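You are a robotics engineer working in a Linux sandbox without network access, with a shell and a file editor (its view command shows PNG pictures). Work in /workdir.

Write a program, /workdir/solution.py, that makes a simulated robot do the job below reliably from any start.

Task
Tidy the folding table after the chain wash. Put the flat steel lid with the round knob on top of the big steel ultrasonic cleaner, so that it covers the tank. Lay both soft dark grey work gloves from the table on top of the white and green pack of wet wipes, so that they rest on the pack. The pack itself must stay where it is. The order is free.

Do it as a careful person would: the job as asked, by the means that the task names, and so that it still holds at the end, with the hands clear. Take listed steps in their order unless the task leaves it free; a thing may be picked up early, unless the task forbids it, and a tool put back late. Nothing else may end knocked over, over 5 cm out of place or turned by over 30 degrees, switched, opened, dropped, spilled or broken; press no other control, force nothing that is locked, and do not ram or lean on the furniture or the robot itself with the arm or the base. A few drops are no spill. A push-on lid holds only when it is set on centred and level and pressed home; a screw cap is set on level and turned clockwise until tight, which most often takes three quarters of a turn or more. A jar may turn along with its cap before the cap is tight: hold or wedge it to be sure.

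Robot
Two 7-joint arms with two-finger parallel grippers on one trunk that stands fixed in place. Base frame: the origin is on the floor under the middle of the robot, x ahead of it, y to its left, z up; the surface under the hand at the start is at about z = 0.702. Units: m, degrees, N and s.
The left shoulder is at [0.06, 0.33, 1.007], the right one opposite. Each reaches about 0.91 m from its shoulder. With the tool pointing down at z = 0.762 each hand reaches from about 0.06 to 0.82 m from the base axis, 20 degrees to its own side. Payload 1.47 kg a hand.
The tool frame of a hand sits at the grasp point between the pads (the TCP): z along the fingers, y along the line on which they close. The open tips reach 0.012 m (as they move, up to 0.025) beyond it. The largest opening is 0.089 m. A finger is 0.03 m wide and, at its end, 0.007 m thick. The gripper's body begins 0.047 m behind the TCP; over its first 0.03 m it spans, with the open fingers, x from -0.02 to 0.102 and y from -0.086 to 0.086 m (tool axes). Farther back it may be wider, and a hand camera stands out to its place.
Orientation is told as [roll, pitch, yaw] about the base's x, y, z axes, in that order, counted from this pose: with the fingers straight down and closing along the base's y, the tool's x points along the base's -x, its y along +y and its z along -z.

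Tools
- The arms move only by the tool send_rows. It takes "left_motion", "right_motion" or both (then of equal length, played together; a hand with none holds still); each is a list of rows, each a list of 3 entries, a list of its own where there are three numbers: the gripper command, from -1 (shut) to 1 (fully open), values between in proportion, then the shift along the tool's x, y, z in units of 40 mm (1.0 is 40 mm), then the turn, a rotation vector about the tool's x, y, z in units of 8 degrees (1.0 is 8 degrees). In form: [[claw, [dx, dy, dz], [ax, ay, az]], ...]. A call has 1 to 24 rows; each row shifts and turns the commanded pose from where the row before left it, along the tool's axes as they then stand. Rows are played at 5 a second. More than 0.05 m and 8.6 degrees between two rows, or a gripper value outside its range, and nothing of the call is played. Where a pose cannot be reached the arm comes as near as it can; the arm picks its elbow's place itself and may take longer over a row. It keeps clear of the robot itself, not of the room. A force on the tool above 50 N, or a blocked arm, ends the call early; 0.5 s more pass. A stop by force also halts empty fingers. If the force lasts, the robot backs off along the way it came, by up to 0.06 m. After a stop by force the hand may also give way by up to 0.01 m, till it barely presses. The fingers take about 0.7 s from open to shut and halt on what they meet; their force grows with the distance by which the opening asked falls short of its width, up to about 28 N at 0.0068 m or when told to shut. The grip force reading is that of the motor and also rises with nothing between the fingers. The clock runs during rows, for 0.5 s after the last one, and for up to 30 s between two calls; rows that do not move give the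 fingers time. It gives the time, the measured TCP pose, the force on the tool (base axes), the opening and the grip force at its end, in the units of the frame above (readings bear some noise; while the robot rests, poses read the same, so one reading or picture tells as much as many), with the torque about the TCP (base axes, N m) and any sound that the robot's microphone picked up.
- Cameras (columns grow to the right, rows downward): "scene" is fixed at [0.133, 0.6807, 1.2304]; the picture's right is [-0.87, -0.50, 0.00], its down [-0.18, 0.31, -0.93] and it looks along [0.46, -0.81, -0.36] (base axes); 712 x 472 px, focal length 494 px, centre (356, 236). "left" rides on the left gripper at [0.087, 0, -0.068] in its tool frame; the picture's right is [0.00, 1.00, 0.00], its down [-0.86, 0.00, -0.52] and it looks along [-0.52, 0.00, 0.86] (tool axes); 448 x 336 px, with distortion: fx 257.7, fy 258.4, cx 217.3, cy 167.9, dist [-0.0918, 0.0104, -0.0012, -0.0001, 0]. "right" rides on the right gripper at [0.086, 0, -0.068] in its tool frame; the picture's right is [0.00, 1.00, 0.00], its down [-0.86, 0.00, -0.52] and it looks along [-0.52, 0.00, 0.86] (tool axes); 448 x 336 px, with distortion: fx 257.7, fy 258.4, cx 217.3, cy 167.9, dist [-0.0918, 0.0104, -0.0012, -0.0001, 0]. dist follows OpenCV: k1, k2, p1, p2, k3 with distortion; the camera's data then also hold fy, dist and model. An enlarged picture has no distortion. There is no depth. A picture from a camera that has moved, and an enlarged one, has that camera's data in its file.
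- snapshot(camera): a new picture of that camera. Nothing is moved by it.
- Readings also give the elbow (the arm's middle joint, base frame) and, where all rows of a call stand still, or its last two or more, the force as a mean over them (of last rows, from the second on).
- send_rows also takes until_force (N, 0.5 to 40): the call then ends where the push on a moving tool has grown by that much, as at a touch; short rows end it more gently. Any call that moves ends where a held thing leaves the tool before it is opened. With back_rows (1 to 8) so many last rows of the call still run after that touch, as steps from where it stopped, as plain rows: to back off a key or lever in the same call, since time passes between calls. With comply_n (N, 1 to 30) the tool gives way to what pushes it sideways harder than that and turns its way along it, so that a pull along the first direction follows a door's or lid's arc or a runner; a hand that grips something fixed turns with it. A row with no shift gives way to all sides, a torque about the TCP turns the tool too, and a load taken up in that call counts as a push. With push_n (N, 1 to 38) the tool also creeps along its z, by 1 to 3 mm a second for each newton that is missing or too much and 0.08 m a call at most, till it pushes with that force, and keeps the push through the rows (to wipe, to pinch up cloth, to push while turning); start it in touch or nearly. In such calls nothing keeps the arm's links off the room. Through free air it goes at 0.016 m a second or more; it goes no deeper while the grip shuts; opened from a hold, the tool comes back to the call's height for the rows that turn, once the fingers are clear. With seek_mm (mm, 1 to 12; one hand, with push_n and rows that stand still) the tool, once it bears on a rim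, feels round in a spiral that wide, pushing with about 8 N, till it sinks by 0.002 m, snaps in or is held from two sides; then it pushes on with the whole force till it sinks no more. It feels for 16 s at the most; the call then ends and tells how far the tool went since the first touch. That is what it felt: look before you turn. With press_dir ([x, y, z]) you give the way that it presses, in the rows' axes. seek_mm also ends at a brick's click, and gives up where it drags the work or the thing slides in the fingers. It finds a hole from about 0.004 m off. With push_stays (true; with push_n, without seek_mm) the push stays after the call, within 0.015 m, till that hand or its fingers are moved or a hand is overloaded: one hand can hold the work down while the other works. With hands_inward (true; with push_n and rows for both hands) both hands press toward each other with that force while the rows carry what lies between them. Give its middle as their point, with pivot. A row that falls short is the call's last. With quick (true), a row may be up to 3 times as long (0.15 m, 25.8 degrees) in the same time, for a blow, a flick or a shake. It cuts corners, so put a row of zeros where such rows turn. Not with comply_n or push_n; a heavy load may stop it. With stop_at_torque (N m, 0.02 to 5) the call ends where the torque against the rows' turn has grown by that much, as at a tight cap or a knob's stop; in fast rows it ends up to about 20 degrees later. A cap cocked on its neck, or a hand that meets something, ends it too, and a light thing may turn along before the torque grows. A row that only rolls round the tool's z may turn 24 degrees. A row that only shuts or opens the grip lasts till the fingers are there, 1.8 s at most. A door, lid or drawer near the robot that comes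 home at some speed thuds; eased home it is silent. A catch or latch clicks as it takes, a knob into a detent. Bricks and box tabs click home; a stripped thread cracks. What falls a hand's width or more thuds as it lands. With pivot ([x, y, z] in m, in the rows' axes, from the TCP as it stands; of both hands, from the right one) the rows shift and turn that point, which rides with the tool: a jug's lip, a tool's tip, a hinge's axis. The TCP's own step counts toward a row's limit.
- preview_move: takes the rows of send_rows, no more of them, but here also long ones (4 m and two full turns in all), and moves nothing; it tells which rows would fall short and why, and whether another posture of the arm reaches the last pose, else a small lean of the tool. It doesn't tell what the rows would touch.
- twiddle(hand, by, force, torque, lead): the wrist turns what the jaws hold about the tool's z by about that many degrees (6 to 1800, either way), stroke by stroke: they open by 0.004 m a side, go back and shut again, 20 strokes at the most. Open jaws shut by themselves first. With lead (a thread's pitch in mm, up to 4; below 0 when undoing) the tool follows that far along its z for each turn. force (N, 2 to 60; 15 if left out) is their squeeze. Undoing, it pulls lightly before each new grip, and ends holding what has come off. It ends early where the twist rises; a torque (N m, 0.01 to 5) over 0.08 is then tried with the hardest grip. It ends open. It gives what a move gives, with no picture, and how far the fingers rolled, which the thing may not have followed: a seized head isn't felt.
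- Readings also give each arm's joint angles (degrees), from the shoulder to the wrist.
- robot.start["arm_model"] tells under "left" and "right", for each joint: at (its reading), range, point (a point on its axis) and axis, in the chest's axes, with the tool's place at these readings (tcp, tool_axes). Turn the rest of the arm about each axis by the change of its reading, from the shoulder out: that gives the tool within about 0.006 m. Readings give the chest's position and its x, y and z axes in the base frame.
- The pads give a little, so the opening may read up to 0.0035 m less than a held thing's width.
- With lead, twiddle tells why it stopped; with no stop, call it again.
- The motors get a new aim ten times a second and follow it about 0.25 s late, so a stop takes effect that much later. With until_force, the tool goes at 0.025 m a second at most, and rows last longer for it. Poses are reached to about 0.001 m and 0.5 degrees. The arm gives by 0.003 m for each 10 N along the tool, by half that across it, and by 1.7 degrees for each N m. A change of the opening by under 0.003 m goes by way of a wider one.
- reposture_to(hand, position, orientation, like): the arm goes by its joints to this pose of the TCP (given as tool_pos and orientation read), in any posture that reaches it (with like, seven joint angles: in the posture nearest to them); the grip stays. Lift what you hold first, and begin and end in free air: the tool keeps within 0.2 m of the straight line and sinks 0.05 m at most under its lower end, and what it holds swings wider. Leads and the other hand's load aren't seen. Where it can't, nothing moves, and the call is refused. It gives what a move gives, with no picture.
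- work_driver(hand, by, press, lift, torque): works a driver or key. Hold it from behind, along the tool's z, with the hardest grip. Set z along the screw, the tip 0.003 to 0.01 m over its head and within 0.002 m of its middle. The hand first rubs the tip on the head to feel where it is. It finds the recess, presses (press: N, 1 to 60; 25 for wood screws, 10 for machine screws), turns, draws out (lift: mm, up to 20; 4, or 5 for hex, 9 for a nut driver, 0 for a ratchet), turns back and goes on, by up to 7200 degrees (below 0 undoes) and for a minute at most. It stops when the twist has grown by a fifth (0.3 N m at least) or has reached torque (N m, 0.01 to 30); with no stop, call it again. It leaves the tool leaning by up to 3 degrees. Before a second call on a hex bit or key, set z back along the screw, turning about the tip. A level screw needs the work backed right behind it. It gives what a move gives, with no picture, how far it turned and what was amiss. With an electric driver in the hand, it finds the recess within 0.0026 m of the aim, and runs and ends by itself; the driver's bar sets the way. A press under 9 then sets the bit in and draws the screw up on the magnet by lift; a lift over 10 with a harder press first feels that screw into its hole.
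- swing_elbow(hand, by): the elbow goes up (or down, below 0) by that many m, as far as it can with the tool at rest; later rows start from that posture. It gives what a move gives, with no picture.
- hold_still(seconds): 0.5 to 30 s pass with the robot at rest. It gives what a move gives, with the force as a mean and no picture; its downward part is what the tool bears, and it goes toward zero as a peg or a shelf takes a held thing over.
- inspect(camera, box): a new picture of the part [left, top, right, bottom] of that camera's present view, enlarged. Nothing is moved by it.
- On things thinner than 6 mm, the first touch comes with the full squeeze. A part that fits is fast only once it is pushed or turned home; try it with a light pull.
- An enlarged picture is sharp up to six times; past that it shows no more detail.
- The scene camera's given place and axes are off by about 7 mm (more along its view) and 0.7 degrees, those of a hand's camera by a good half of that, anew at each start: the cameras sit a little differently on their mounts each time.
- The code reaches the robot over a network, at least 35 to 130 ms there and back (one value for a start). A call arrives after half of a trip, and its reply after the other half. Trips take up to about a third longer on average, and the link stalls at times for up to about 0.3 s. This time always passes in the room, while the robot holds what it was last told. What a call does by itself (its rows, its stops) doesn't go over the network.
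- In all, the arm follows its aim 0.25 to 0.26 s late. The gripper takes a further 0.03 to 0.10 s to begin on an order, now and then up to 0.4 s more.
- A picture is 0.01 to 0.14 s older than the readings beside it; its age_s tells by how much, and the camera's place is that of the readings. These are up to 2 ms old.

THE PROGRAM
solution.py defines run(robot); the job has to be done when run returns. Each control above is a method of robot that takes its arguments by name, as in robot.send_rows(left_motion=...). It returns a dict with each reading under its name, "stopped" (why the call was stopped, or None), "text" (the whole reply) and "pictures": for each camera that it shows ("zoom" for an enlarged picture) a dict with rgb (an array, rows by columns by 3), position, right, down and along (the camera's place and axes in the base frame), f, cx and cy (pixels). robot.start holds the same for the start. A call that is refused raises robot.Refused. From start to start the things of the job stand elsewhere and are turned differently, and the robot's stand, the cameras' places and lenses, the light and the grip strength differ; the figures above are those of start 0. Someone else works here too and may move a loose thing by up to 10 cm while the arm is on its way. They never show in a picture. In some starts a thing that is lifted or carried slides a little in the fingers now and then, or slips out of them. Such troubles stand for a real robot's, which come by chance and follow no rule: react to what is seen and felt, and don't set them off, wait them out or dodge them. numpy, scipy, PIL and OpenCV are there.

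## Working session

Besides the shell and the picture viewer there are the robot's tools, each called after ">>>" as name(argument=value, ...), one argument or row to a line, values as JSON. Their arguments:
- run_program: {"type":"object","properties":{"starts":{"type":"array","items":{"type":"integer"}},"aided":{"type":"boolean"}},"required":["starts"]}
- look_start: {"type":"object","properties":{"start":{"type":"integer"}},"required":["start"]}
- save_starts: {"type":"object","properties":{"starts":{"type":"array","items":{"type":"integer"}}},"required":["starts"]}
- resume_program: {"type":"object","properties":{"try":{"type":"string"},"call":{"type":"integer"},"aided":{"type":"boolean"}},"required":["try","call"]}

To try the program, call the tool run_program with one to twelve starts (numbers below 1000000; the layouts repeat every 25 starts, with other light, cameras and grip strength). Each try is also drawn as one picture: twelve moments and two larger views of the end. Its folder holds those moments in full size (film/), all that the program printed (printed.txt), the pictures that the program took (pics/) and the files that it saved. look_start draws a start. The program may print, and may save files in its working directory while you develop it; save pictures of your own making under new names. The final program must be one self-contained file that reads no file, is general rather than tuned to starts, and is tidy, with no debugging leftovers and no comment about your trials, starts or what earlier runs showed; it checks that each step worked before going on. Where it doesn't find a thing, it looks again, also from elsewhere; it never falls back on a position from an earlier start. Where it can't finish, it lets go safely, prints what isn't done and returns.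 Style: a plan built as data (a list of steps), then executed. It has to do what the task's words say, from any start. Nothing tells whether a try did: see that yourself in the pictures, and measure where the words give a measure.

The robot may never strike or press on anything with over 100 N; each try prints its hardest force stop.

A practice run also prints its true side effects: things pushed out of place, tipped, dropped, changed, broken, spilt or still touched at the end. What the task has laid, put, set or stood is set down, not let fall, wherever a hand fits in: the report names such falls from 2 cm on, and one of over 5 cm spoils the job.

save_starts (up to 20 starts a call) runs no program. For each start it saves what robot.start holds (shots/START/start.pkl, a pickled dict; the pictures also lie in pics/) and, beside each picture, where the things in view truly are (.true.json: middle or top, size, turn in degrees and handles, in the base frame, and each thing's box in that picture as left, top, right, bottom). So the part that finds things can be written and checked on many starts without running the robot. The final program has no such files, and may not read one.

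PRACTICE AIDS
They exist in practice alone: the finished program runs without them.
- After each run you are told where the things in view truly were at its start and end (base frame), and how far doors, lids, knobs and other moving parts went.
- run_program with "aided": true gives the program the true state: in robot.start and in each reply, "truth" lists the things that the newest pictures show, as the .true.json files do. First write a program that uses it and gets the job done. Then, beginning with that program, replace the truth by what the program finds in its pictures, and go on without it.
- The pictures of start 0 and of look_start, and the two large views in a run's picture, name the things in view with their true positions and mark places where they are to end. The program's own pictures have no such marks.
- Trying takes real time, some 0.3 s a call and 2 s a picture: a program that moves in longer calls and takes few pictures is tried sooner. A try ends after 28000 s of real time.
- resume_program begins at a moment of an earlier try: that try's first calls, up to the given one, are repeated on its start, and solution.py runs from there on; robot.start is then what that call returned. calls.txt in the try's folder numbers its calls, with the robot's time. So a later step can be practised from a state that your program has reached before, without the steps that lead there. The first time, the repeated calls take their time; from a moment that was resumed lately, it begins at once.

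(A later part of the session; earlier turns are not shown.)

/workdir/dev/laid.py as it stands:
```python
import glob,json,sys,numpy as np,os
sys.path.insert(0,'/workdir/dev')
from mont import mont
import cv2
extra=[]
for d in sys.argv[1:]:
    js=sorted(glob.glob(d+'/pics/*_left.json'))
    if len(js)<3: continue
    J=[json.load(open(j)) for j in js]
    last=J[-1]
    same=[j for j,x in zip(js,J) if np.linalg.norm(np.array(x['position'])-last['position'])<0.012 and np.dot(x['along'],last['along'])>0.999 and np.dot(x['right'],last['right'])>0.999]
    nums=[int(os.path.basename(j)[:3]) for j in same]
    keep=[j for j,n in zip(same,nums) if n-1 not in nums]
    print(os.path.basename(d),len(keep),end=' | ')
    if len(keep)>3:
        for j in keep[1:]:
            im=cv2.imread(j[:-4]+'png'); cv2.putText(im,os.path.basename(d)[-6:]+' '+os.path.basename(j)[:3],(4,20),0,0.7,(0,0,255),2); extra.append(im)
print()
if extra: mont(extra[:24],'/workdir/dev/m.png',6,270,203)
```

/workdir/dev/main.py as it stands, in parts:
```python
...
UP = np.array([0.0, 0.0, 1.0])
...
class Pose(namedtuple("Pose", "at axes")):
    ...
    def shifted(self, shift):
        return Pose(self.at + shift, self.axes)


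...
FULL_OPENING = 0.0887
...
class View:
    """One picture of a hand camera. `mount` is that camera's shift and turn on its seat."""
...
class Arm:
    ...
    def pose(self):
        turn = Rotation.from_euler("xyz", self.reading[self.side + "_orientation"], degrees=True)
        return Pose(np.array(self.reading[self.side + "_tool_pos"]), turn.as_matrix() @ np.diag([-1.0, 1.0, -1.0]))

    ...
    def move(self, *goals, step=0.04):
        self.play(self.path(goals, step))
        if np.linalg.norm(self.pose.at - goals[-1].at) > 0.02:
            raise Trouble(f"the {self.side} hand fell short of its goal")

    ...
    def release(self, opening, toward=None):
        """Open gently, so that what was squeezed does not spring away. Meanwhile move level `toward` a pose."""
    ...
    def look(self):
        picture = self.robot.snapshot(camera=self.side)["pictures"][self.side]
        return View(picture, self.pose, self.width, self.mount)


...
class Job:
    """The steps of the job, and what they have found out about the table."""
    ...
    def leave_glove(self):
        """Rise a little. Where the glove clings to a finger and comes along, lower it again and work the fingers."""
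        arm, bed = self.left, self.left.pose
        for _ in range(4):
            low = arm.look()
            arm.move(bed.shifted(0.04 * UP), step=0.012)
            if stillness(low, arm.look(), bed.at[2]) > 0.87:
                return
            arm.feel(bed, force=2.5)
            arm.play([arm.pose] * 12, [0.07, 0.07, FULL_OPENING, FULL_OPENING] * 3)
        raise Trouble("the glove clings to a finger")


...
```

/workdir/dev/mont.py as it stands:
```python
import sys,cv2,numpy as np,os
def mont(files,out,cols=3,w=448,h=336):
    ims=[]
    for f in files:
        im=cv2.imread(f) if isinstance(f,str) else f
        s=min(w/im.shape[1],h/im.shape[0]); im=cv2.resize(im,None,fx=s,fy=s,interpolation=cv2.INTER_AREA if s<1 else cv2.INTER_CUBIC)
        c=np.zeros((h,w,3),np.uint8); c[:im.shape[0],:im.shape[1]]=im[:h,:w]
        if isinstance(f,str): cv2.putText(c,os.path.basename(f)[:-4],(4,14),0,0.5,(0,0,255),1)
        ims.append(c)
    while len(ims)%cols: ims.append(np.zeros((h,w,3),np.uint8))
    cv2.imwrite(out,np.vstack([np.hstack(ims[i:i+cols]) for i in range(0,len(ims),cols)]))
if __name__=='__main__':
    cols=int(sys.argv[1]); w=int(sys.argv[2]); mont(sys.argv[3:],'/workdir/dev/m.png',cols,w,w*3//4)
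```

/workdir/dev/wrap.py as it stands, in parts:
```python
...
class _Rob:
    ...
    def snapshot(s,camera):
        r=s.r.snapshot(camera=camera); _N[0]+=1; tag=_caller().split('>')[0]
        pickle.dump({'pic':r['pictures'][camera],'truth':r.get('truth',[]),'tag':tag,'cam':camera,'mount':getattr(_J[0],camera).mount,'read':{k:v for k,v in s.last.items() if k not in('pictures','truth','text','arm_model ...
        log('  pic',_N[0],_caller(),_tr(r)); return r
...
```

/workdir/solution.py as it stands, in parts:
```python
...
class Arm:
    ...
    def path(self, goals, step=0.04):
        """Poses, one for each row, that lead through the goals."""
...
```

>>> resume_program(
  try="046_start43023",
  call=68,
  aided=true,
)

```text
start 43023: the program ran to its end; ended at 822 s after 473 calls; force stops 0; side effects: none; picture: runs/049_start43023/film.png
truly, at the start (base frame, m): steel lid middle [0.608, -0.35, 0.716], turned -90.0 degrees; cleaner rim top [0.718, -0.061, 0.964], turned -88.0 degrees; work glove middle [0.506, 0.204, 0.726]; wet wipes pack middle [0.462, -0.047, 0.744], turned -146.0 degrees; work glove middle [0.501, 0.212, 0.71]; wire dipping basket middle [0.655, 0.209, 0.97], turned -90.0 degrees; wipes flap middle [0.461, -0.061, 0.791], turned to -0.0 degrees (shut 0.0, open 150.0); dome lid middle [0.655, 0.209, 0.833], turned -90.0 degrees; heat button middle [0.631, 0.007, 0.802], slid to -0.0 (shut 0.0, open 0.002); temperature button middle [0.632, -0.031, 0.802], slid to -0.0 (shut 0.0, open 0.002)
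truly, at the end (base frame, m): steel lid middle [0.718, -0.062, 0.969], turned 2.0 degrees; cleaner rim top [0.718, -0.061, 0.964], turned -88.0 degrees; work glove middle [0.473, -0.077, 0.8]; wet wipes pack middle [0.462, -0.047, 0.744], turned -146.0 degrees; work glove middle [0.437, 0.288, 0.709]; melter power button middle [0.572, 0.151, 0.735], slid to -0.0 (shut 0.0, open 0.002); wax melter middle [0.664, 0.208, 0.89], turned -90.0 degrees; dome lid middle [0.655, 0.209, 0.833], turned -90.0 degrees; wire dipping basket middle [0.655, 0.209, 0.97], turned -90.0 degrees; wipes flap middle [0.461, -0.061, 0.791], turned to -0.0 degrees (shut 0.0, open 150.0); ultrasonic cleaner middle [0.719, -0.079, 0.833], turned -88.0 degrees; length of bicycle chain middle [0.456, -0.2, 0.705], turned 0.0 degrees; three chain link middle [0.482, -0.2, 0.705], turned to -0.0 degrees (shut 0.0, open 80.0); five chain link middle [0.507, -0.2, 0.705], turned to -0.0 degrees (shut 0.0, open 80.0); seven chain link middle [0.533, -0.2, 0.705], turned to -0.0 degrees (shut 0.0, open 80.0); nine chain link middle [0.558, -0.2, 0.705], turned to -0.0 degrees (shut 0.0, open 80.0)
truly, parts that move: wipes flap turns from 0 (shut) to 150 (open) degrees: -0 at the start, -0 to -0 on the way, -0 at the end; heat button slides from 0 (shut) to 2 (open) mm: -0 at the start, -0 to -0 on the way, -0 at the end; temperature button slides from 0 (shut) to 2 (open) mm: -0 at the start, -0 to -0 on the way, -0 at the end; drain valve turns from 0 (shut) to 90 (open) degrees: -0 at the start, -0 to -0 on the way, 0 at the end; time button slides from 0 (shut) to 2 (open) mm: -0 at the start, -0 to -0 on the way, -0 at the end; run button slides from 0 (shut) to 2 (open) mm: -0 at the start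, -0 to -0 on the way, -0 at the end; fifteen chain link turns from 0 (shut) to 80 (open) degrees: -0 at the start, -0 to -0 on the way, -0 at the end; seventeen chain link turns from 0 (shut) to 80 (open) degrees: -0 at the start, -0 to -0 on the way, -0 at the end
0 F 0 w 0.012 0.99/+0
1 F 10 w 0.0128 0.99/+0
2 F 20 w 0.0123 0.95/+0
3 F 30 w 0.0109 0.99/+0
4 F 0 w 0.0127 0.97/+0
5 F 10 w 0.0125 0.99/+0
6 F 20 w 0.0122 0.99/+0
7 F 30 w 0.0128 0.98/+0
8 F 0 w 0.0124 0.98/+0
9 F 10 w 0.0126 0.99/+0
10 F 20 w 0.0125 0.99/+0
11 F 30 w 0.0121 0.99/+0
12 F 0 w 0.0127 0.93/+0
13 F 10 w 0.0123 0.99/+0
14 F 20 w 0.0133 0.99/+0
15 F 30 w 0.0126 0.98/+0
16 F 0 w 0.0131 0.99/+0
17 F 10 w 0.0125 0.99/+0
18 F 20 w 0.0125 0.98/+0
19 F 30 w 0.0129 0.95/+0
20 F 0 w 0.0122 0.99/+0
21 F 10 w 0.0112 0.94/+0
22 F 20 w 0.0121 0.99/+0
23 F 30 w 0.0122 0.96/+0
24 F 0 w 0.0125 0.96/+0
25 F 10 w 0.0129 0.93/+0
26 F 20 w 0.0114 0.97/+0
27 F 30 w 0.012 0.94/+0
28 F 0 w 0.0122 0.93/+0
29 F 10 w 0.0124 1.00/+0
30 F 20 w 0.0118 0.92/+0
31 F 30 w 0.0123 0.79/+0 0.98/+0
```

```bash
cd /workdir/dev; cat > pz3.py <<'E'


_still = stillness
def stillness(low, high, z):
    c = _still(low, high, z); print("still %.2f" % c, low.top, high.top); return c
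def _look(self):
    r = self.robot.snapshot(camera=self.side)
    v = View(r["pictures"][self.side], self.pose, self.width, self.mount)
    v.top = max(x["top_z"] for x in r["truth"] if "glove" in x["name"])
    return v
Arm.look = _look
def run(robot):
    job = Job(robot); arm = job.left; arm.opening = 0
    arm.release(FULL_OPENING)
    job.leave_glove()
    arm.move(arm.pose.shifted(0.05 * UP), step=0.015)
    print("end", arm.look().top)
E
cat main.py pz3.py > ../solution.py
```

```text
(no output)
```

>>> resume_program(
  try="046_start43023",
  call=85,
  aided=true,
)

```text
start 43023: the program ran to its end; ended at 153 s after 11 calls; force stops 0; side effects: none; picture: runs/050_start43023/film.png
truly, at the start (base frame, m): steel lid middle [0.608, -0.35, 0.716], turned -90.0 degrees; cleaner rim top [0.718, -0.061, 0.964], turned -88.0 degrees; work glove middle [0.506, 0.204, 0.726]; wet wipes pack middle [0.462, -0.047, 0.744], turned -146.0 degrees; work glove middle [0.501, 0.212, 0.71]; wire dipping basket middle [0.655, 0.209, 0.97], turned -90.0 degrees; wipes flap middle [0.461, -0.061, 0.791], turned to -0.0 degrees (shut 0.0, open 150.0); dome lid middle [0.655, 0.209, 0.833], turned -90.0 degrees; heat button middle [0.631, 0.007, 0.802], slid to -0.0 (shut 0.0, open 0.002); temperature button middle [0.632, -0.031, 0.802], slid to -0.0 (shut 0.0, open 0.002)
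truly, at the end (base frame, m): steel lid middle [0.718, -0.062, 0.969], turned 2.0 degrees; cleaner rim top [0.718, -0.061, 0.964], turned -88.0 degrees; work glove middle [0.478, -0.081, 0.8]; wet wipes pack middle [0.462, -0.047, 0.744], turned -146.0 degrees; work glove middle [0.434, -0.035, 0.811]; wipes flap middle [0.461, -0.061, 0.791], turned to -0.0 degrees (shut 0.0, open 150.0); length of bicycle chain middle [0.456, -0.2, 0.705], turned 0.0 degrees; three chain link middle [0.482, -0.2, 0.705], turned to -0.0 degrees (shut 0.0, open 80.0); five chain link middle [0.507, -0.2, 0.705], turned to -0.0 degrees (shut 0.0, open 80.0); six chain link middle [0.52, -0.2, 0.705], turned to -0.0 degrees (shut 0.0, open 80.0); seven chain link middle [0.533, -0.2, 0.705], turned to -0.0 degrees (shut 0.0, open 80.0); twenty-four chain link middle [0.469, -0.247, 0.705], turned to -0.0 degrees (shut 0.0, open 80.0); twenty-three chain link middle [0.482, -0.247, 0.705], turned to 0.0 degrees (shut 0.0, open 80.0); eight chain link middle [0.545, -0.2, 0.705], turned to -0.0 degrees (shut 0.0, open 80.0); twenty-two chain link middle [0.494, -0.247, 0.705], turned to 0.0 degrees (shut 0.0, open 80.0); twenty-one chain link middle [0.507, -0.248, 0.705], turned to 0.0 degrees (shut 0.0, open 80.0)
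truly, parts that move: wipes flap turns from 0 (shut) to 150 (open) degrees: -0 at the start, -0 to -0 on the way, -0 at the end; heat button slides from 0 (shut) to 2 (open) mm: -0 at the start, -0 to -0 on the way, -0 at the end; temperature button slides from 0 (shut) to 2 (open) mm: -0 at the start, -0 to -0 on the way, -0 at the end; three chain link turns from 0 (shut) to 80 (open) degrees: -0 at the start, -0 to -0 on the way, -0 at the end; five chain link turns from 0 (shut) to 80 (open) degrees: -0 at the start, -0 to -0 on the way, -0 at the end; six chain link turns from 0 (shut) to 80 (open) degrees: -0 at the start, -0 to -0 on the way, -0 at the end; twenty-four chain link turns from 0 (shut) to 80 (open) degrees: -0 at the start, -0 to -0 on the way, -0 at the end; seven chain link turns from 0 (shut) to 80 (open) degrees: -0 at the start, -0 to -0 on the way, -0 at the end
still 0.67 0.827 0.854
still 0.90 0.835 0.835
end 0.835
```

```bash
cd /workdir/dev; sed -i 's/bed.at\[2\]) > 0.87:/bed.at[2]) > 0.82:/' main.py; grep -n "0.82:" main.py; awk 'length>120{print "long",FNR}' main.py; cp main.py main_v10.py; cp main.py ../solution.py
```

```text
1161:            if stillness(low, arm.look(), bed.at[2]) > 0.82:
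```

>>> run_program(
  starts=[50023,51024,52000,53002,54007,55011,56013,57014,58019,59022,60004,61016],
)

```text
start 50023: the program ran to its end; ended at 162 s after 99 calls; force stops 0; side effects: none; picture: runs/051_start50023/film.png
truly, at the start (base frame, m): steel lid middle [0.608, -0.35, 0.716], turned -90.0 degrees; cleaner rim top [0.718, -0.061, 0.964], turned -88.0 degrees; work glove middle [0.506, 0.204, 0.726]; wet wipes pack middle [0.462, -0.047, 0.744], turned -146.0 degrees; work glove middle [0.501, 0.212, 0.71]; wire dipping basket middle [0.655, 0.209, 0.97], turned -90.0 degrees; wipes flap middle [0.461, -0.061, 0.791], turned to -0.0 degrees (shut 0.0, open 150.0)
truly, at the end (base frame, m): steel lid middle [0.718, -0.062, 0.969], turned 2.0 degrees; cleaner rim top [0.718, -0.061, 0.964], turned -88.0 degrees; work glove middle [0.486, -0.08, 0.8]; wet wipes pack middle [0.462, -0.047, 0.744], turned -146.0 degrees; work glove middle [0.439, -0.032, 0.809]; wire dipping basket middle [0.655, 0.209, 0.97], turned -90.0 degrees
truly, parts that move: wipes flap turns from 0 (shut) to 150 (open) degrees: -0 at the start, -0 to -0 on the way, -0 at the end; drain valve turns from 0 (shut) to 90 (open) degrees: -0 at the start, -0 to -0 on the way, -0 at the end; time button slides from 0 (shut) to 2 (open) mm: -0 at the start, -0 to -0 on the way, -0 at the end; run button slides from 0 (shut) to 2 (open) mm: -0 at the start, -0 to -0 on the way, -0 at the end; seventeen chain link turns from 0 (shut) to 80 (open) degrees: -0 at the start, -0 to -0 on the way, -0 at the end; fifteen chain link turns from 0 (shut) to 80 (open) degrees: -0 at the start, -0 to -0 on the way, -0 at the end; nineteen chain link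 turns from 0 (shut) to 80 (open) degrees: -0 at the start, -0 to -0 on the way, -0 at the end; thirteen chain link turns from 0 (shut) to 80 (open) degrees: -0 at the start, -0 to -0 on the way, -0 at the end
The lid covers the tank and both gloves lie on the pack.

start 51024: the program ran to its end; ended at 169 s after 105 calls; force stops 0; side effects: none; picture: runs/051_start51024/film.png
truly, at the start (base frame, m): steel lid middle [0.658, -0.299, 0.716], turned -90.0 degrees; cleaner rim top [0.768, -0.011, 0.964], turned -88.0 degrees; work glove middle [0.556, 0.254, 0.726]; wet wipes pack middle [0.346, 0.103, 0.744], turned 144.0 degrees; work glove middle [0.551, 0.262, 0.71]; wipes flap middle [0.333, 0.099, 0.791], turned to -0.0 degrees (shut 0.0, open 150.0)
truly, at the end (base frame, m): steel lid middle [0.769, -0.013, 0.969], turned 2.0 degrees; cleaner rim top [0.768, -0.011, 0.964], turned -88.0 degrees; work glove middle [0.319, 0.074, 0.8]; wet wipes pack middle [0.346, 0.103, 0.744], turned 144.0 degrees; work glove middle [0.353, 0.129, 0.81]
truly, parts that move: wipes flap turns from 0 (shut) to 150 (open) degrees: -0 at the start, -0 to -0 on the way, -0 at the end; drain valve turns from 0 (shut) to 90 (open) degrees: -0 at the start, -0 to -0 on the way, 0 at the end; time button slides from 0 (shut) to 2 (open) mm: -0 at the start, -0 to -0 on the way, -0 at the end; run button slides from 0 (shut) to 2 (open) mm: -0 at the start, -0 to -0 on the way, -0 at the end; fifteen chain link turns from 0 (shut) to 80 (open) degrees: -0 at the start, -0 to -0 on the way, -0 at the end; seventeen chain link turns from 0 (shut) to 80 (open) degrees: -0 at the start, -0 to -0 on the way, -0 at the end; nineteen chain link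 turns from 0 (shut) to 80 (open) degrees: -0 at the start, -0 to -0 on the way, -0 at the end; thirteen chain link turns from 0 (shut) to 80 (open) degrees: -0 at the start, -0 to -0 on the way, -0 at the end
The lid covers the tank and both gloves lie on the pack.

start 52000: the program ran to its end; ended at 209 s after 113 calls; force stops 0; side effects: none; picture: runs/051_start52000/film.png
truly, at the start (base frame, m): steel lid middle [0.658, -0.3, 0.716], turned -90.0 degrees; cleaner rim top [0.768, -0.011, 0.964], turned -88.0 degrees; work glove middle [0.556, 0.254, 0.726]; wet wipes pack middle [0.558, 0.006, 0.744], turned 100.0 degrees; work glove middle [0.551, 0.262, 0.71]; wipes flap middle [0.546, 0.012, 0.791], turned to -0.0 degrees (shut 0.0, open 150.0); wire dipping basket middle [0.705, 0.259, 0.97], turned -90.0 degrees
truly, at the end (base frame, m): steel lid middle [0.769, -0.011, 0.969], turned 2.0 degrees; cleaner rim top [0.768, -0.011, 0.964], turned -88.0 degrees; work glove middle [0.593, 0.013, 0.799]; wet wipes pack middle [0.558, 0.006, 0.744], turned 100.0 degrees; work glove middle [0.519, 0.007, 0.806]
truly, parts that move: wipes flap turns from 0 (shut) to 150 (open) degrees: -0 at the start, -0 to -0 on the way, -0 at the end; drain valve turns from 0 (shut) to 90 (open) degrees: -0 at the start, -0 to -0 on the way, -0 at the end; time button slides from 0 (shut) to 2 (open) mm: -0 at the start, -0 to -0 on the way, -0 at the end; run button slides from 0 (shut) to 2 (open) mm: -0 at the start, -0 to -0 on the way, -0 at the end; fifteen chain link turns from 0 (shut) to 80 (open) degrees: -0 at the start, -0 to -0 on the way, -0 at the end; seventeen chain link turns from 0 (shut) to 80 (open) degrees: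 -0 at the start, -0 to -0 on the way, -0 at the end; nineteen chain link turns from 0 (shut) to 80 (open) degrees: -0 at the start, -0 to -0 on the way, -0 at the end; thirteen chain link turns from 0 (shut) to 80 (open) degrees: -0 at the start, -0 to -0 on the way, -0 at the end
put the lid on the cleaner: the lid is not where it was
The lid covers the tank and both gloves lie on the pack.

start 53002: the program ran to its end; ended at 163 s after 100 calls; force stops 0; side effects: none; picture: runs/051_start53002/film.png
truly, at the start (base frame, m): steel lid middle [0.449, -0.467, 0.716], turned 79.0 degrees; cleaner rim top [0.718, -0.061, 0.964], turned -88.0 degrees; work glove middle [0.506, 0.204, 0.726]; wet wipes pack middle [0.521, -0.047, 0.744], turned -88.0 degrees; work glove middle [0.501, 0.212, 0.71]; wire dipping basket middle [0.655, 0.209, 0.97], turned -90.0 degrees; wipes flap middle [0.532, -0.055, 0.791], turned to -0.0 degrees (shut 0.0, open 150.0); dome lid middle [0.655, 0.209, 0.833], turned -90.0 degrees; heat button middle [0.631, 0.007, 0.802], slid to -0.0 (shut 0.0, open 0.002); temperature button middle [0.632, -0.031, 0.802], slid to -0.0 (shut 0.0, open 0.002); time button middle [0.635, -0.125, 0.802], slid to -0.0 (shut 0.0, open 0.002)
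truly, at the end (base frame, m): steel lid middle [0.718, -0.062, 0.969], turned -178.0 degrees; cleaner rim top [0.718, -0.061, 0.964], turned -88.0 degrees; work glove middle [0.554, -0.05, 0.8]; wet wipes pack middle [0.521, -0.047, 0.744], turned -88.0 degrees; work glove middle [0.492, -0.059, 0.81]
truly, parts that move: wipes flap turns from 0 (shut) to 150 (open) degrees: -0 at the start, -0 to -0 on the way, -0 at the end; heat button slides from 0 (shut) to 2 (open) mm: -0 at the start, -0 to -0 on the way, -0 at the end; temperature button slides from 0 (shut) to 2 (open) mm: -0 at the start, -0 to -0 on the way, -0 at the end; time button slides from 0 (shut) to 2 (open) mm: -0 at the start, -0 to -0 on the way, -0 at the end; twenty-four chain link turns from 0 (shut) to 80 (open) degrees: -0 at the start, -0 to -0 on the way, -0 at the end; twenty-three chain link turns from 0 (shut) to 80 (open) degrees: 0 at the start, 0 to 0 on the way, 0 at the end; twenty-one chain link turns from 0 (shut) to 80 (open) degrees: 0 at the start, 0 to 0 on the way, 0 at the end; nineteen chain link turns from 0 (shut) to 80 (open) degrees: -0 at the start, -0 to -0 on the way, -0 at the end
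The lid covers the tank and both gloves lie on the pack.

start 54007: the program ran to its end; ended at 207 s after 125 calls; force stops 0; side effects: none; picture: runs/051_start54007/film.png
truly, at the start (base frame, m): steel lid middle [0.608, -0.35, 0.716], turned -90.0 degrees; cleaner rim top [0.718, -0.061, 0.964], turned -88.0 degrees; work glove middle [0.506, 0.204, 0.726]; wet wipes pack middle [0.342, 0.034, 0.744], turned -101.0 degrees; work glove middle [0.501, 0.212, 0.71]; wipes flap middle [0.351, 0.024, 0.791], turned to -0.0 degrees (shut 0.0, open 150.0); wire dipping basket middle [0.655, 0.209, 0.97], turned -90.0 degrees; time button middle [0.635, -0.125, 0.802], slid to -0.0 (shut 0.0, open 0.002); run button middle [0.634, -0.088, 0.802], slid to -0.0 (shut 0.0, open 0.002); temperature button middle [0.632, -0.031, 0.802], slid to -0.0 (shut 0.0, open 0.002); length of bicycle chain middle [0.456, -0.2, 0.705], turned 0.0 degrees; heat button middle [0.631, 0.007, 0.802], slid to -0.0 (shut 0.0, open 0.002); three chain link middle [0.482, -0.2, 0.705], turned to -0.0 degrees (shut 0.0, open 80.0)
truly, at the end (base frame, m): steel lid middle [0.717, -0.063, 0.969], turned 2.0 degrees; cleaner rim top [0.718, -0.061, 0.964], turned -88.0 degrees; work glove middle [0.377, 0.025, 0.8]; wet wipes pack middle [0.342, 0.034, 0.744], turned -101.0 degrees; work glove middle [0.313, 0.032, 0.81]; wire dipping basket middle [0.655, 0.209, 0.97], turned -90.0 degrees
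truly, parts that move: wipes flap turns from 0 (shut) to 150 (open) degrees: -0 at the start, -0 to -0 on the way, -0 at the end; time button slides from 0 (shut) to 2 (open) mm: -0 at the start, -0 to -0 on the way, -0 at the end; run button slides from 0 (shut) to 2 (open) mm: -0 at the start, -0 to -0 on the way, -0 at the end; temperature button slides from 0 (shut) to 2 (open) mm: -0 at the start, -0 to -0 on the way, -0 at the end; heat button slides from 0 (shut) to 2 (open) mm: -0 at the start, -0 to -0 on the way, -0 at the end; three chain link turns from 0 (shut) to 80 (open) degrees: -0 at the start, -0 to -0 on the way, -0 at the end; drain valve turns from 0 (shut) to 90 (open) degrees: -0 at the start, -0 to -0 on the way, -0 at the end; fifteen chain link turns from 0 (shut) to 80 (open) degrees: -0 at the start, -0 to -0 on the way, -0 at the end
The lid covers the tank and both gloves lie on the pack.

start 55011: the program ran to its end; ended at 170 s after 102 calls; force stops 0; side effects: none; picture: runs/051_start55011/film.png
truly, at the start (base frame, m): steel lid middle [0.608, -0.299, 0.716], turned -90.0 degrees; cleaner rim top [0.718, -0.011, 0.964], turned -88.0 degrees; work glove middle [0.506, 0.254, 0.726]; wet wipes pack middle [0.31, -0.069, 0.744], turned 90.0 degrees; work glove middle [0.501, 0.262, 0.71]; wire dipping basket middle [0.655, 0.259, 0.97], turned -90.0 degrees; wipes flap middle [0.299, -0.061, 0.791], turned to -0.0 degrees (shut 0.0, open 150.0); heat button middle [0.631, 0.057, 0.802], slid to -0.0 (shut 0.0, open 0.002); dome lid middle [0.655, 0.259, 0.833], turned -90.0 degrees; temperature button middle [0.632, 0.019, 0.802], slid to -0.0 (shut 0.0, open 0.002)
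truly, at the end (base frame, m): steel lid middle [0.719, -0.012, 0.969], turned 2.0 degrees; cleaner rim top [0.718, -0.011, 0.964], turned -88.0 degrees; work glove middle [0.344, -0.079, 0.799]; wet wipes pack middle [0.31, -0.069, 0.744], turned 90.0 degrees; work glove middle [0.274, -0.063, 0.806]; wire dipping basket middle [0.655, 0.259, 0.97], turned -90.0 degrees
truly, parts that move: wipes flap turns from 0 (shut) to 150 (open) degrees: -0 at the start, -0 to -0 on the way, -0 at the end; heat button slides from 0 (shut) to 2 (open) mm: -0 at the start, -0 to -0 on the way, -0 at the end; temperature button slides from 0 (shut) to 2 (open) mm: -0 at the start, -0 to -0 on the way, -0 at the end; drain valve turns from 0 (shut) to 90 (open) degrees: -0 at the start, -0 to -0 on the way, 0 at the end; run button slides from 0 (shut) to 2 (open) mm: -0 at the start, -0 to -0 on the way, -0 at the end; seventeen chain link turns from 0 (shut) to 80 (open) degrees: -0 at the start, -0 to -0 on the way, -0 at the end; fifteen chain link turns from 0 (shut) to 80 (open) degrees: -0 at the start, -0 to -0 on the way, -0 at the end; nineteen chain link turns from 0 (shut) to 80 (open) degrees: -0 at the start, -0 to -0 on the way, -0 at the end
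The lid covers the tank and both gloves lie on the pack.

start 56013: the program ran to its end; ended at 191 s after 106 calls; force stops 0; side effects: none; picture: runs/051_start56013/film.png
truly, at the start (base frame, m): steel lid middle [0.658, -0.299, 0.716], turned -90.0 degrees; cleaner rim top [0.768, -0.011, 0.964], turned -88.0 degrees; work glove middle [0.556, 0.254, 0.726]; wet wipes pack middle [0.343, -0.016, 0.744], turned 98.0 degrees; work glove middle [0.551, 0.262, 0.71]; wipes flap middle [0.331, -0.01, 0.791], turned to -0.0 degrees (shut 0.0, open 150.0); wire dipping basket middle [0.705, 0.259, 0.97], turned -90.0 degrees
truly, at the end (base frame, m): steel lid middle [0.768, -0.013, 0.969], turned 2.0 degrees; cleaner rim top [0.768, -0.011, 0.964], turned -88.0 degrees; work glove middle [0.307, -0.023, 0.8]; wet wipes pack middle [0.343, -0.016, 0.744], turned 98.0 degrees; work glove middle [0.368, 0.0, 0.81]
truly, parts that move: wipes flap turns from 0 (shut) to 150 (open) degrees: -0 at the start, -0 to -0 on the way, -0 at the end; drain valve turns from 0 (shut) to 90 (open) degrees: -0 at the start, -0 to -0 on the way, 0 at the end; time button slides from 0 (shut) to 2 (open) mm: -0 at the start, -0 to -0 on the way, -0 at the end; run button slides from 0 (shut) to 2 (open) mm: -0 at the start, -0 to -0 on the way, -0 at the end; fifteen chain link turns from 0 (shut) to 80 (open) degrees: -0 at the start, -0 to -0 on the way, -0 at the end; sixteen chain link turns from 0 (shut) to 80 (open) degrees: 0 at the start, 0 to 0 on the way, 0 at the end; seventeen chain link turns from 0 (shut) to 80 (open) degrees: -0 at the start, -0 to -0 on the way, -0 at the end; eighteen chain link turns from 0 (shut) to 80 (open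) degrees: -0 at the start, -0 to -0 on the way, -0 at the end
The lid covers the tank and both gloves lie on the pack.

start 57014: the program ran to its end; ended at 198 s after 114 calls; force stops 0; side effects: none; picture: runs/051_start57014/film.png
truly, at the start (base frame, m): steel lid middle [0.366, -0.398, 0.716], turned -107.0 degrees; cleaner rim top [0.718, -0.111, 0.964], turned -88.0 degrees; work glove middle [0.506, 0.154, 0.726]; wet wipes pack middle [0.317, 0.018, 0.744], turned -77.0 degrees; work glove middle [0.501, 0.162, 0.71]; wipes flap middle [0.329, 0.013, 0.791], turned to -0.0 degrees (shut 0.0, open 150.0); wire dipping basket middle [0.655, 0.159, 0.97], turned -90.0 degrees; run button middle [0.634, -0.138, 0.802], slid to -0.0 (shut 0.0, open 0.002); time button middle [0.635, -0.175, 0.802], slid to -0.0 (shut 0.0, open 0.002); temperature button middle [0.632, -0.081, 0.802], slid to -0.0 (shut 0.0, open 0.002); heat button middle [0.631, -0.043, 0.802], slid to -0.0 (shut 0.0, open 0.002); dome lid middle [0.655, 0.159, 0.833], turned -90.0 degrees
truly, at the end (base frame, m): steel lid middle [0.719, -0.113, 0.969], turned 2.0 degrees; cleaner rim top [0.718, -0.111, 0.964], turned -88.0 degrees; work glove middle [0.283, 0.011, 0.799]; wet wipes pack middle [0.317, 0.018, 0.744], turned -77.0 degrees; work glove middle [0.344, 0.033, 0.81]
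truly, parts that move: wipes flap turns from 0 (shut) to 150 (open) degrees: -0 at the start, -0 to -0 on the way, -0 at the end; run button slides from 0 (shut) to 2 (open) mm: -0 at the start, -0 to -0 on the way, -0 at the end; time button slides from 0 (shut) to 2 (open) mm: -0 at the start, -0 to -0 on the way, -0 at the end; temperature button slides from 0 (shut) to 2 (open) mm: -0 at the start, -0 to -0 on the way, -0 at the end; heat button slides from 0 (shut) to 2 (open) mm: -0 at the start, -0 to -0 on the way, -0 at the end; twenty-four chain link turns from 0 (shut) to 80 (open) degrees: -0 at the start, -0 to -0 on the way, -0 at the end; twenty-three chain link turns from 0 (shut) to 80 (open) degrees: 0 at the start, 0 to 0 on the way, 0 at the end; twenty-one chain link turns from 0 (shut) to 80 (open) degrees: 0 at the start, 0 to 0 on the way, 0 at the end
The lid covers the tank and both gloves lie on the pack.

start 58019: the program ran to its end; ended at 183 s after 111 calls; force stops 0; side effects: none; picture: runs/051_start58019/film.png
truly, at the start (base frame, m): steel lid middle [0.45, -0.452, 0.716], turned 168.0 degrees; cleaner rim top [0.718, -0.061, 0.964], turned -88.0 degrees; work glove middle [0.506, 0.204, 0.726]; wet wipes pack middle [0.521, -0.047, 0.744], turned -88.0 degrees; work glove middle [0.501, 0.212, 0.71]; wire dipping basket middle [0.655, 0.209, 0.97], turned -90.0 degrees
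truly, at the end (base frame, m): steel lid middle [0.718, -0.063, 0.969], turned -178.0 degrees; cleaner rim top [0.718, -0.061, 0.964], turned -88.0 degrees; work glove middle [0.552, -0.051, 0.8]; wet wipes pack middle [0.521, -0.047, 0.744], turned -88.0 degrees; work glove middle [0.493, -0.058, 0.811]; wire dipping basket middle [0.655, 0.209, 0.97], turned -90.0 degrees
truly, parts that move: twenty-four chain link turns from 0 (shut) to 80 (open) degrees: -0 at the start, -0 to -0 on the way, -0 at the end; twenty-three chain link turns from 0 (shut) to 80 (open) degrees: 0 at the start, 0 to 0 on the way, 0 at the end; twenty-one chain link turns from 0 (shut) to 80 (open) degrees: 0 at the start, 0 to 0 on the way, 0 at the end; nineteen chain link turns from 0 (shut) to 80 (open) degrees: -0 at the start, -0 to -0 on the way, -0 at the end; time button slides from 0 (shut) to 2 (open) mm: -0 at the start, -0 to -0 on the way, -0 at the end; drain valve turns from 0 (shut) to 90 (open) degrees: -0 at the start, -0 to -0 on the way, 0 at the end; twenty-two chain link turns from 0 (shut) to 80 (open) degrees: 0 at the start, 0 to 0 on the way, 0 at the end; twenty chain link turns from 0 (shut) to 80 (open) degrees: -0 at the start, -0 to -0 on the way, -0 at the end
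The lid covers the tank and both gloves lie on the pack.

start 59022: the program ran to its end; ended at 207 s after 125 calls; force stops 0; side effects: none; picture: runs/051_start59022/film.png
truly, at the start (base frame, m): steel lid middle [0.413, -0.376, 0.716], turned 92.0 degrees; cleaner rim top [0.718, 0.039, 0.964], turned -88.0 degrees; work glove middle [0.506, 0.304, 0.726]; wet wipes pack middle [0.336, 0.112, 0.744], turned 85.0 degrees; work glove middle [0.501, 0.312, 0.71]; wipes flap middle [0.326, 0.121, 0.791], turned to -0.0 degrees (shut 0.0, open 150.0); time button middle [0.635, -0.025, 0.802], slid to -0.0 (shut 0.0, open 0.002); run button middle [0.634, 0.012, 0.802], slid to -0.0 (shut 0.0, open 0.002); length of bicycle chain middle [0.456, -0.1, 0.705], turned 0.0 degrees; three chain link middle [0.482, -0.1, 0.705], turned to -0.0 degrees (shut 0.0, open 80.0); twenty-four chain link middle [0.469, -0.147, 0.705], turned to -0.0 degrees (shut 0.0, open 80.0); twenty-three chain link middle [0.482, -0.147, 0.705], turned to 0.0 degrees (shut 0.0, open 80.0); temperature button middle [0.632, 0.069, 0.802], slid to -0.0 (shut 0.0, open 0.002); five chain link middle [0.507, -0.1, 0.705], turned to -0.0 degrees (shut 0.0, open 80.0); twenty-one chain link middle [0.507, -0.148, 0.705], turned to 0.0 degrees (shut 0.0, open 80.0); seven chain link middle [0.533, -0.1, 0.705], turned to -0.0 degrees (shut 0.0, open 80.0)
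truly, at the end (base frame, m): steel lid middle [0.718, 0.039, 0.969], turned -178.0 degrees; cleaner rim top [0.718, 0.039, 0.964], turned -88.0 degrees; work glove middle [0.368, 0.106, 0.799]; wet wipes pack middle [0.336, 0.112, 0.744], turned 85.0 degrees; work glove middle [0.307, 0.102, 0.811]; wire dipping basket middle [0.655, 0.309, 0.97], turned -90.0 degrees; wipes flap middle [0.326, 0.121, 0.791], turned to -0.0 degrees (shut 0.0, open 150.0)
truly, parts that move: wipes flap turns from 0 (shut) to 150 (open) degrees: -0 at the start, -0 to -0 on the way, -0 at the end; time button slides from 0 (shut) to 2 (open) mm: -0 at the start, -0 to -0 on the way, -0 at the end; run button slides from 0 (shut) to 2 (open) mm: -0 at the start, -0 to -0 on the way, -0 at the end; three chain link turns from 0 (shut) to 80 (open) degrees: -0 at the start, -0 to -0 on the way, -0 at the end; twenty-four chain link turns from 0 (shut) to 80 (open) degrees: -0 at the start, -0 to -0 on the way, -0 at the end; twenty-three chain link turns from 0 (shut) to 80 (open) degrees: 0 at the start, 0 to 0 on the way, 0 at the end; temperature button slides from 0 (shut) to 2 (open) mm: -0 at the start, -0 to -0 on the way, -0 at the end; five chain link turns from 0 (shut) to 80 (open) degrees: -0 at the start, -0 to -0 on the way, -0 at the end
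The lid covers the tank and both gloves lie on the pack.

start 60004: the program ran to its end; ended at 170 s after 104 calls; force stops 0; side effects: none; picture: runs/051_start60004/film.png
truly, at the start (base frame, m): steel lid middle [0.494, -0.254, 0.716], turned -91.0 degrees; cleaner rim top [0.768, 0.089, 0.964], turned -88.0 degrees; work glove middle [0.556, 0.354, 0.726]; wet wipes pack middle [0.351, 0.1, 0.744], turned 8.0 degrees; work glove middle [0.551, 0.362, 0.71]; wipes flap middle [0.357, 0.112, 0.791], turned to -0.0 degrees (shut 0.0, open 150.0)
truly, at the end (base frame, m): steel lid middle [0.768, 0.09, 0.969], turned 2.0 degrees; cleaner rim top [0.768, 0.089, 0.964], turned -88.0 degrees; work glove middle [0.361, 0.068, 0.8]; wet wipes pack middle [0.351, 0.1, 0.744], turned 8.0 degrees; work glove middle [0.343, 0.129, 0.81]; wire dipping basket middle [0.705, 0.359, 0.97], turned -90.0 degrees; wipes flap middle [0.357, 0.112, 0.791], turned to -0.0 degrees (shut 0.0, open 150.0)
truly, parts that move: wipes flap turns from 0 (shut) to 150 (open) degrees: -0 at the start, -0 to -0 on the way, -0 at the end; twenty-three chain link turns from 0 (shut) to 80 (open) degrees: 0 at the start, 0 to 0 on the way, 0 at the end; twenty-one chain link turns from 0 (shut) to 80 (open) degrees: 0 at the start, 0 to 0 on the way, 0 at the end; nineteen chain link turns from 0 (shut) to 80 (open) degrees: -0 at the start, -0 to -0 on the way, -0 at the end; three chain link turns from 0 (shut) to 80 (open) degrees: -0 at the start, -0 to -0 on the way, -0 at the end; seventeen chain link turns from 0 (shut) to 80 (open) degrees: -0 at the start, -0 to -0 on the way, -0 at the end; five chain link turns from 0 (shut) to 80 (open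) degrees: -0 at the start, -0 to -0 on the way, -0 at the end; fifteen chain link turns from 0 (shut) to 80 (open) degrees: -0 at the start, -0 to -0 on the way, -0 at the end
The lid covers the tank and both gloves lie on the pack.

start 61016: the program ran to its end; ended at 165 s after 101 calls; force stops 0; side effects: none; picture: runs/051_start61016/film.png
truly, at the start (base frame, m): steel lid middle [0.426, -0.455, 0.716], turned -129.0 degrees; cleaner rim top [0.718, -0.061, 0.964], turned -88.0 degrees; work glove middle [0.506, 0.204, 0.726]; wet wipes pack middle [0.459, -0.049, 0.744], turned -34.0 degrees; work glove middle [0.501, 0.212, 0.71]; wire dipping basket middle [0.655, 0.209, 0.97], turned -90.0 degrees; wipes flap middle [0.472, -0.044, 0.791], turned to -0.0 degrees (shut 0.0, open 150.0); dome lid middle [0.655, 0.209, 0.833], turned -90.0 degrees; length of bicycle chain middle [0.456, -0.2, 0.705], turned 0.0 degrees; twenty-four chain link middle [0.469, -0.247, 0.705], turned to -0.0 degrees (shut 0.0, open 80.0); three chain link middle [0.482, -0.2, 0.705], turned to -0.0 degrees (shut 0.0, open 80.0); time button middle [0.635, -0.125, 0.802], slid to -0.0 (shut 0.0, open 0.002); hotter button middle [0.596, 0.124, 0.765], slid to -0.0 (shut 0.0, open 0.002); twenty-three chain link middle [0.482, -0.247, 0.705], turned to 0.0 degrees (shut 0.0, open 80.0); run button middle [0.634, -0.088, 0.802], slid to -0.0 (shut 0.0, open 0.002); five chain link middle [0.507, -0.2, 0.705], turned to -0.0 degrees (shut 0.0, open 80.0)
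truly, at the end (base frame, m): steel lid middle [0.719, -0.062, 0.969], turned 2.0 degrees; cleaner rim top [0.718, -0.061, 0.964], turned -88.0 degrees; work glove middle [0.443, -0.08, 0.799]; wet wipes pack middle [0.459, -0.049, 0.744], turned -34.0 degrees; work glove middle [0.471, -0.022, 0.81]; wire dipping basket middle [0.655, 0.209, 0.97], turned -90.0 degrees
truly, parts that move: wipes flap turns from 0 (shut) to 150 (open) degrees: -0 at the start, -0 to -0 on the way, -0 at the end; twenty-four chain link turns from 0 (shut) to 80 (open) degrees: -0 at the start, -0 to -0 on the way, -0 at the end; three chain link turns from 0 (shut) to 80 (open) degrees: -0 at the start, -0 to -0 on the way, -0 at the end; time button slides from 0 (shut) to 2 (open) mm: -0 at the start, -0 to -0 on the way, -0 at the end; hotter button slides from 0 (shut) to 2 (open) mm: -0 at the start, -0 to -0 on the way, -0 at the end; twenty-three chain link turns from 0 (shut) to 80 (open) degrees: 0 at the start, 0 to 0 on the way, 0 at the end; run button slides from 0 (shut) to 2 (open) mm: -0 at the start, -0 to -0 on the way, -0 at the end; five chain link turns from 0 (shut) to 80 (open) degrees: -0 at the start, -0 to -0 on the way, -0 at the end
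The lid covers the tank and both gloves lie on the pack.
```

```bash
cd /workdir; cmp solution.py runs/051_start61016/solution.py && echo same; grep -nE "open\(|pickle|truth|import os" solution.py | head; python dev/laid.py runs/051_*; python - <<'E'
import glob,cv2,sys
sys.path.insert(0,'dev')
from mont import mont
ims=[]
for d in sorted(glob.glob('runs/051_start*')):
    im=cv2.imread(glob.glob(d+'/film/11_*')[0]); h,w=im.shape[:2]; im=im[int(.2*h):,int(.1*w):int(.85*w)].copy()
    cv2.putText(im,d[-5:],(4,24),0,0.9,(0,0,255),2)
    ims+= [im, cv2.imread(sorted(glob.glob(d+'/pics/*_left.png'))[-1])]
mont(ims,'dev/m.png',6,280,200)
E
for s in 54007 58019 57014; do echo "== $s"; awk '{printf "%s", ($4=="snapshot"?"o":($4=="send_rows"?"-":"H"))}' runs/051_start$s/calls.txt; echo; done;  awk '{printf "%s", ($4=="snapshot"?"o":($4=="send_rows"?"-":"H"))}' runs/051_start50023/calls.txt
```

```text
same
051_start50023 2 | 051_start51024 3 | 051_start52000 3 | 051_start53002 3 | 051_start54007 3 | 051_start55011 3 | 051_start56013 3 | 051_start57014 3 | 051_start58019 3 | 051_start59022 3 | 051_start60004 3 | 051_start61016 3 | 
== 54007
o--o-o-o-oo-o-oo-o-o-o--o--o--o-o-----o--o-oo-o-o-oo-o-o-o-------o-o-o--o--------o-o--oo-o-o------o--o-o--o--------o-o--o--o-
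== 58019
o--o-o-o-oo-o-oo-o-o-o--o--o--o-o-----o--o-oo-o-o-oo-o-o--o--------o-o--oo-o-o------o-o-o--o---------o-o--o--o-
== 57014
o--o-o-o-oo-o-oo-o-o-o--o--o--o-o-----o--o-oo-o-o-oo-o-o-o--o---------o-o--oo-o-o------o-o-o--o---------o-o--o--o-
o--o-o-o-oo-o-oo-o-o-o--o--o--o-o-----o--o-oo-o-o-oo-o-o--o--------o-o--oo-o-o--o--------o-o--o--o-
```

View /workdir/dev/m.png

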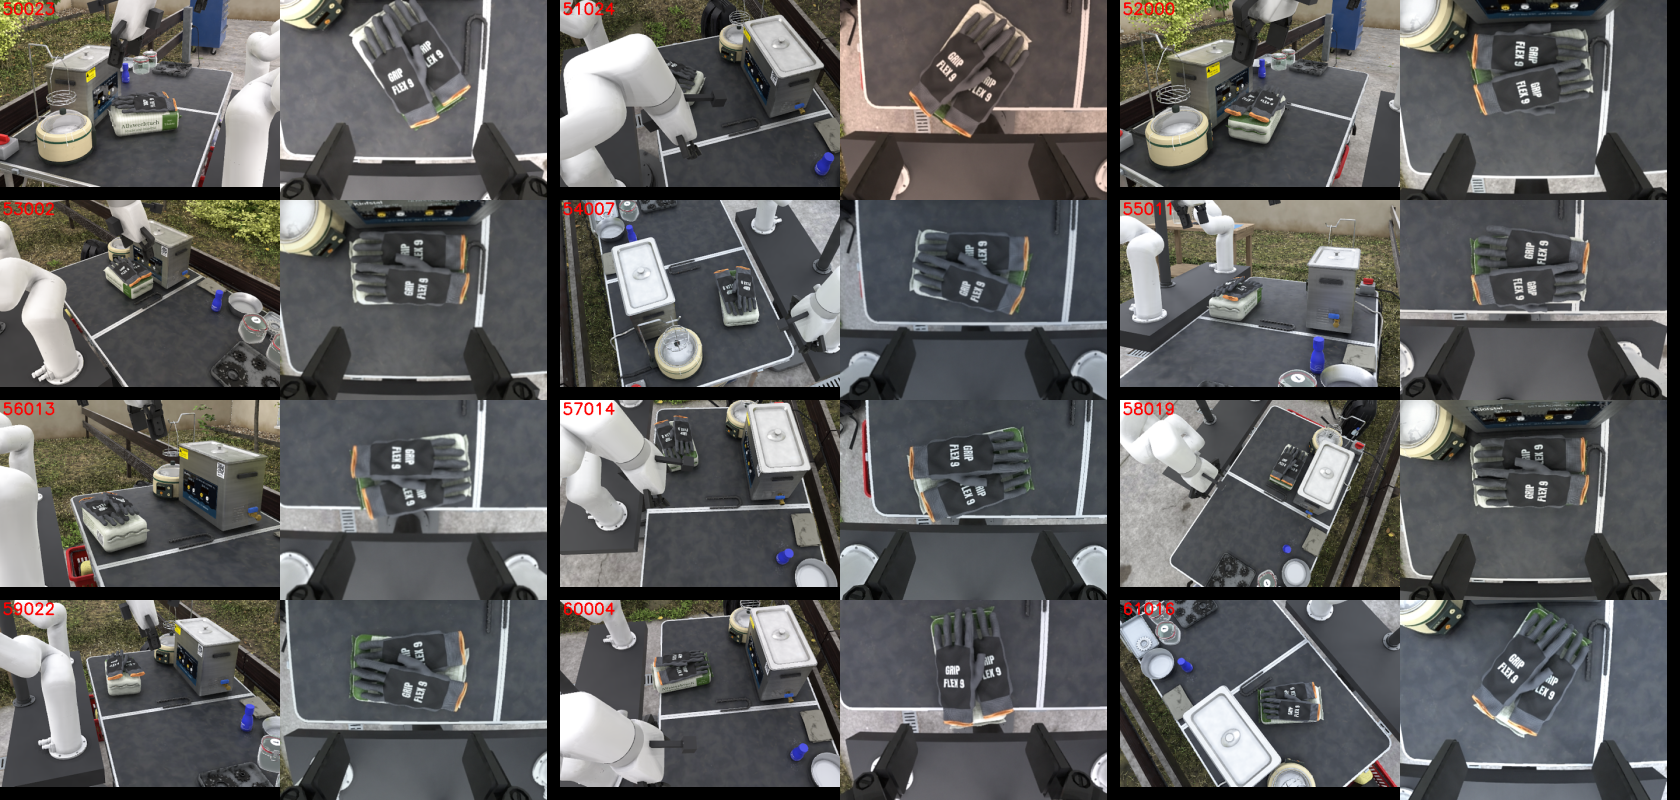

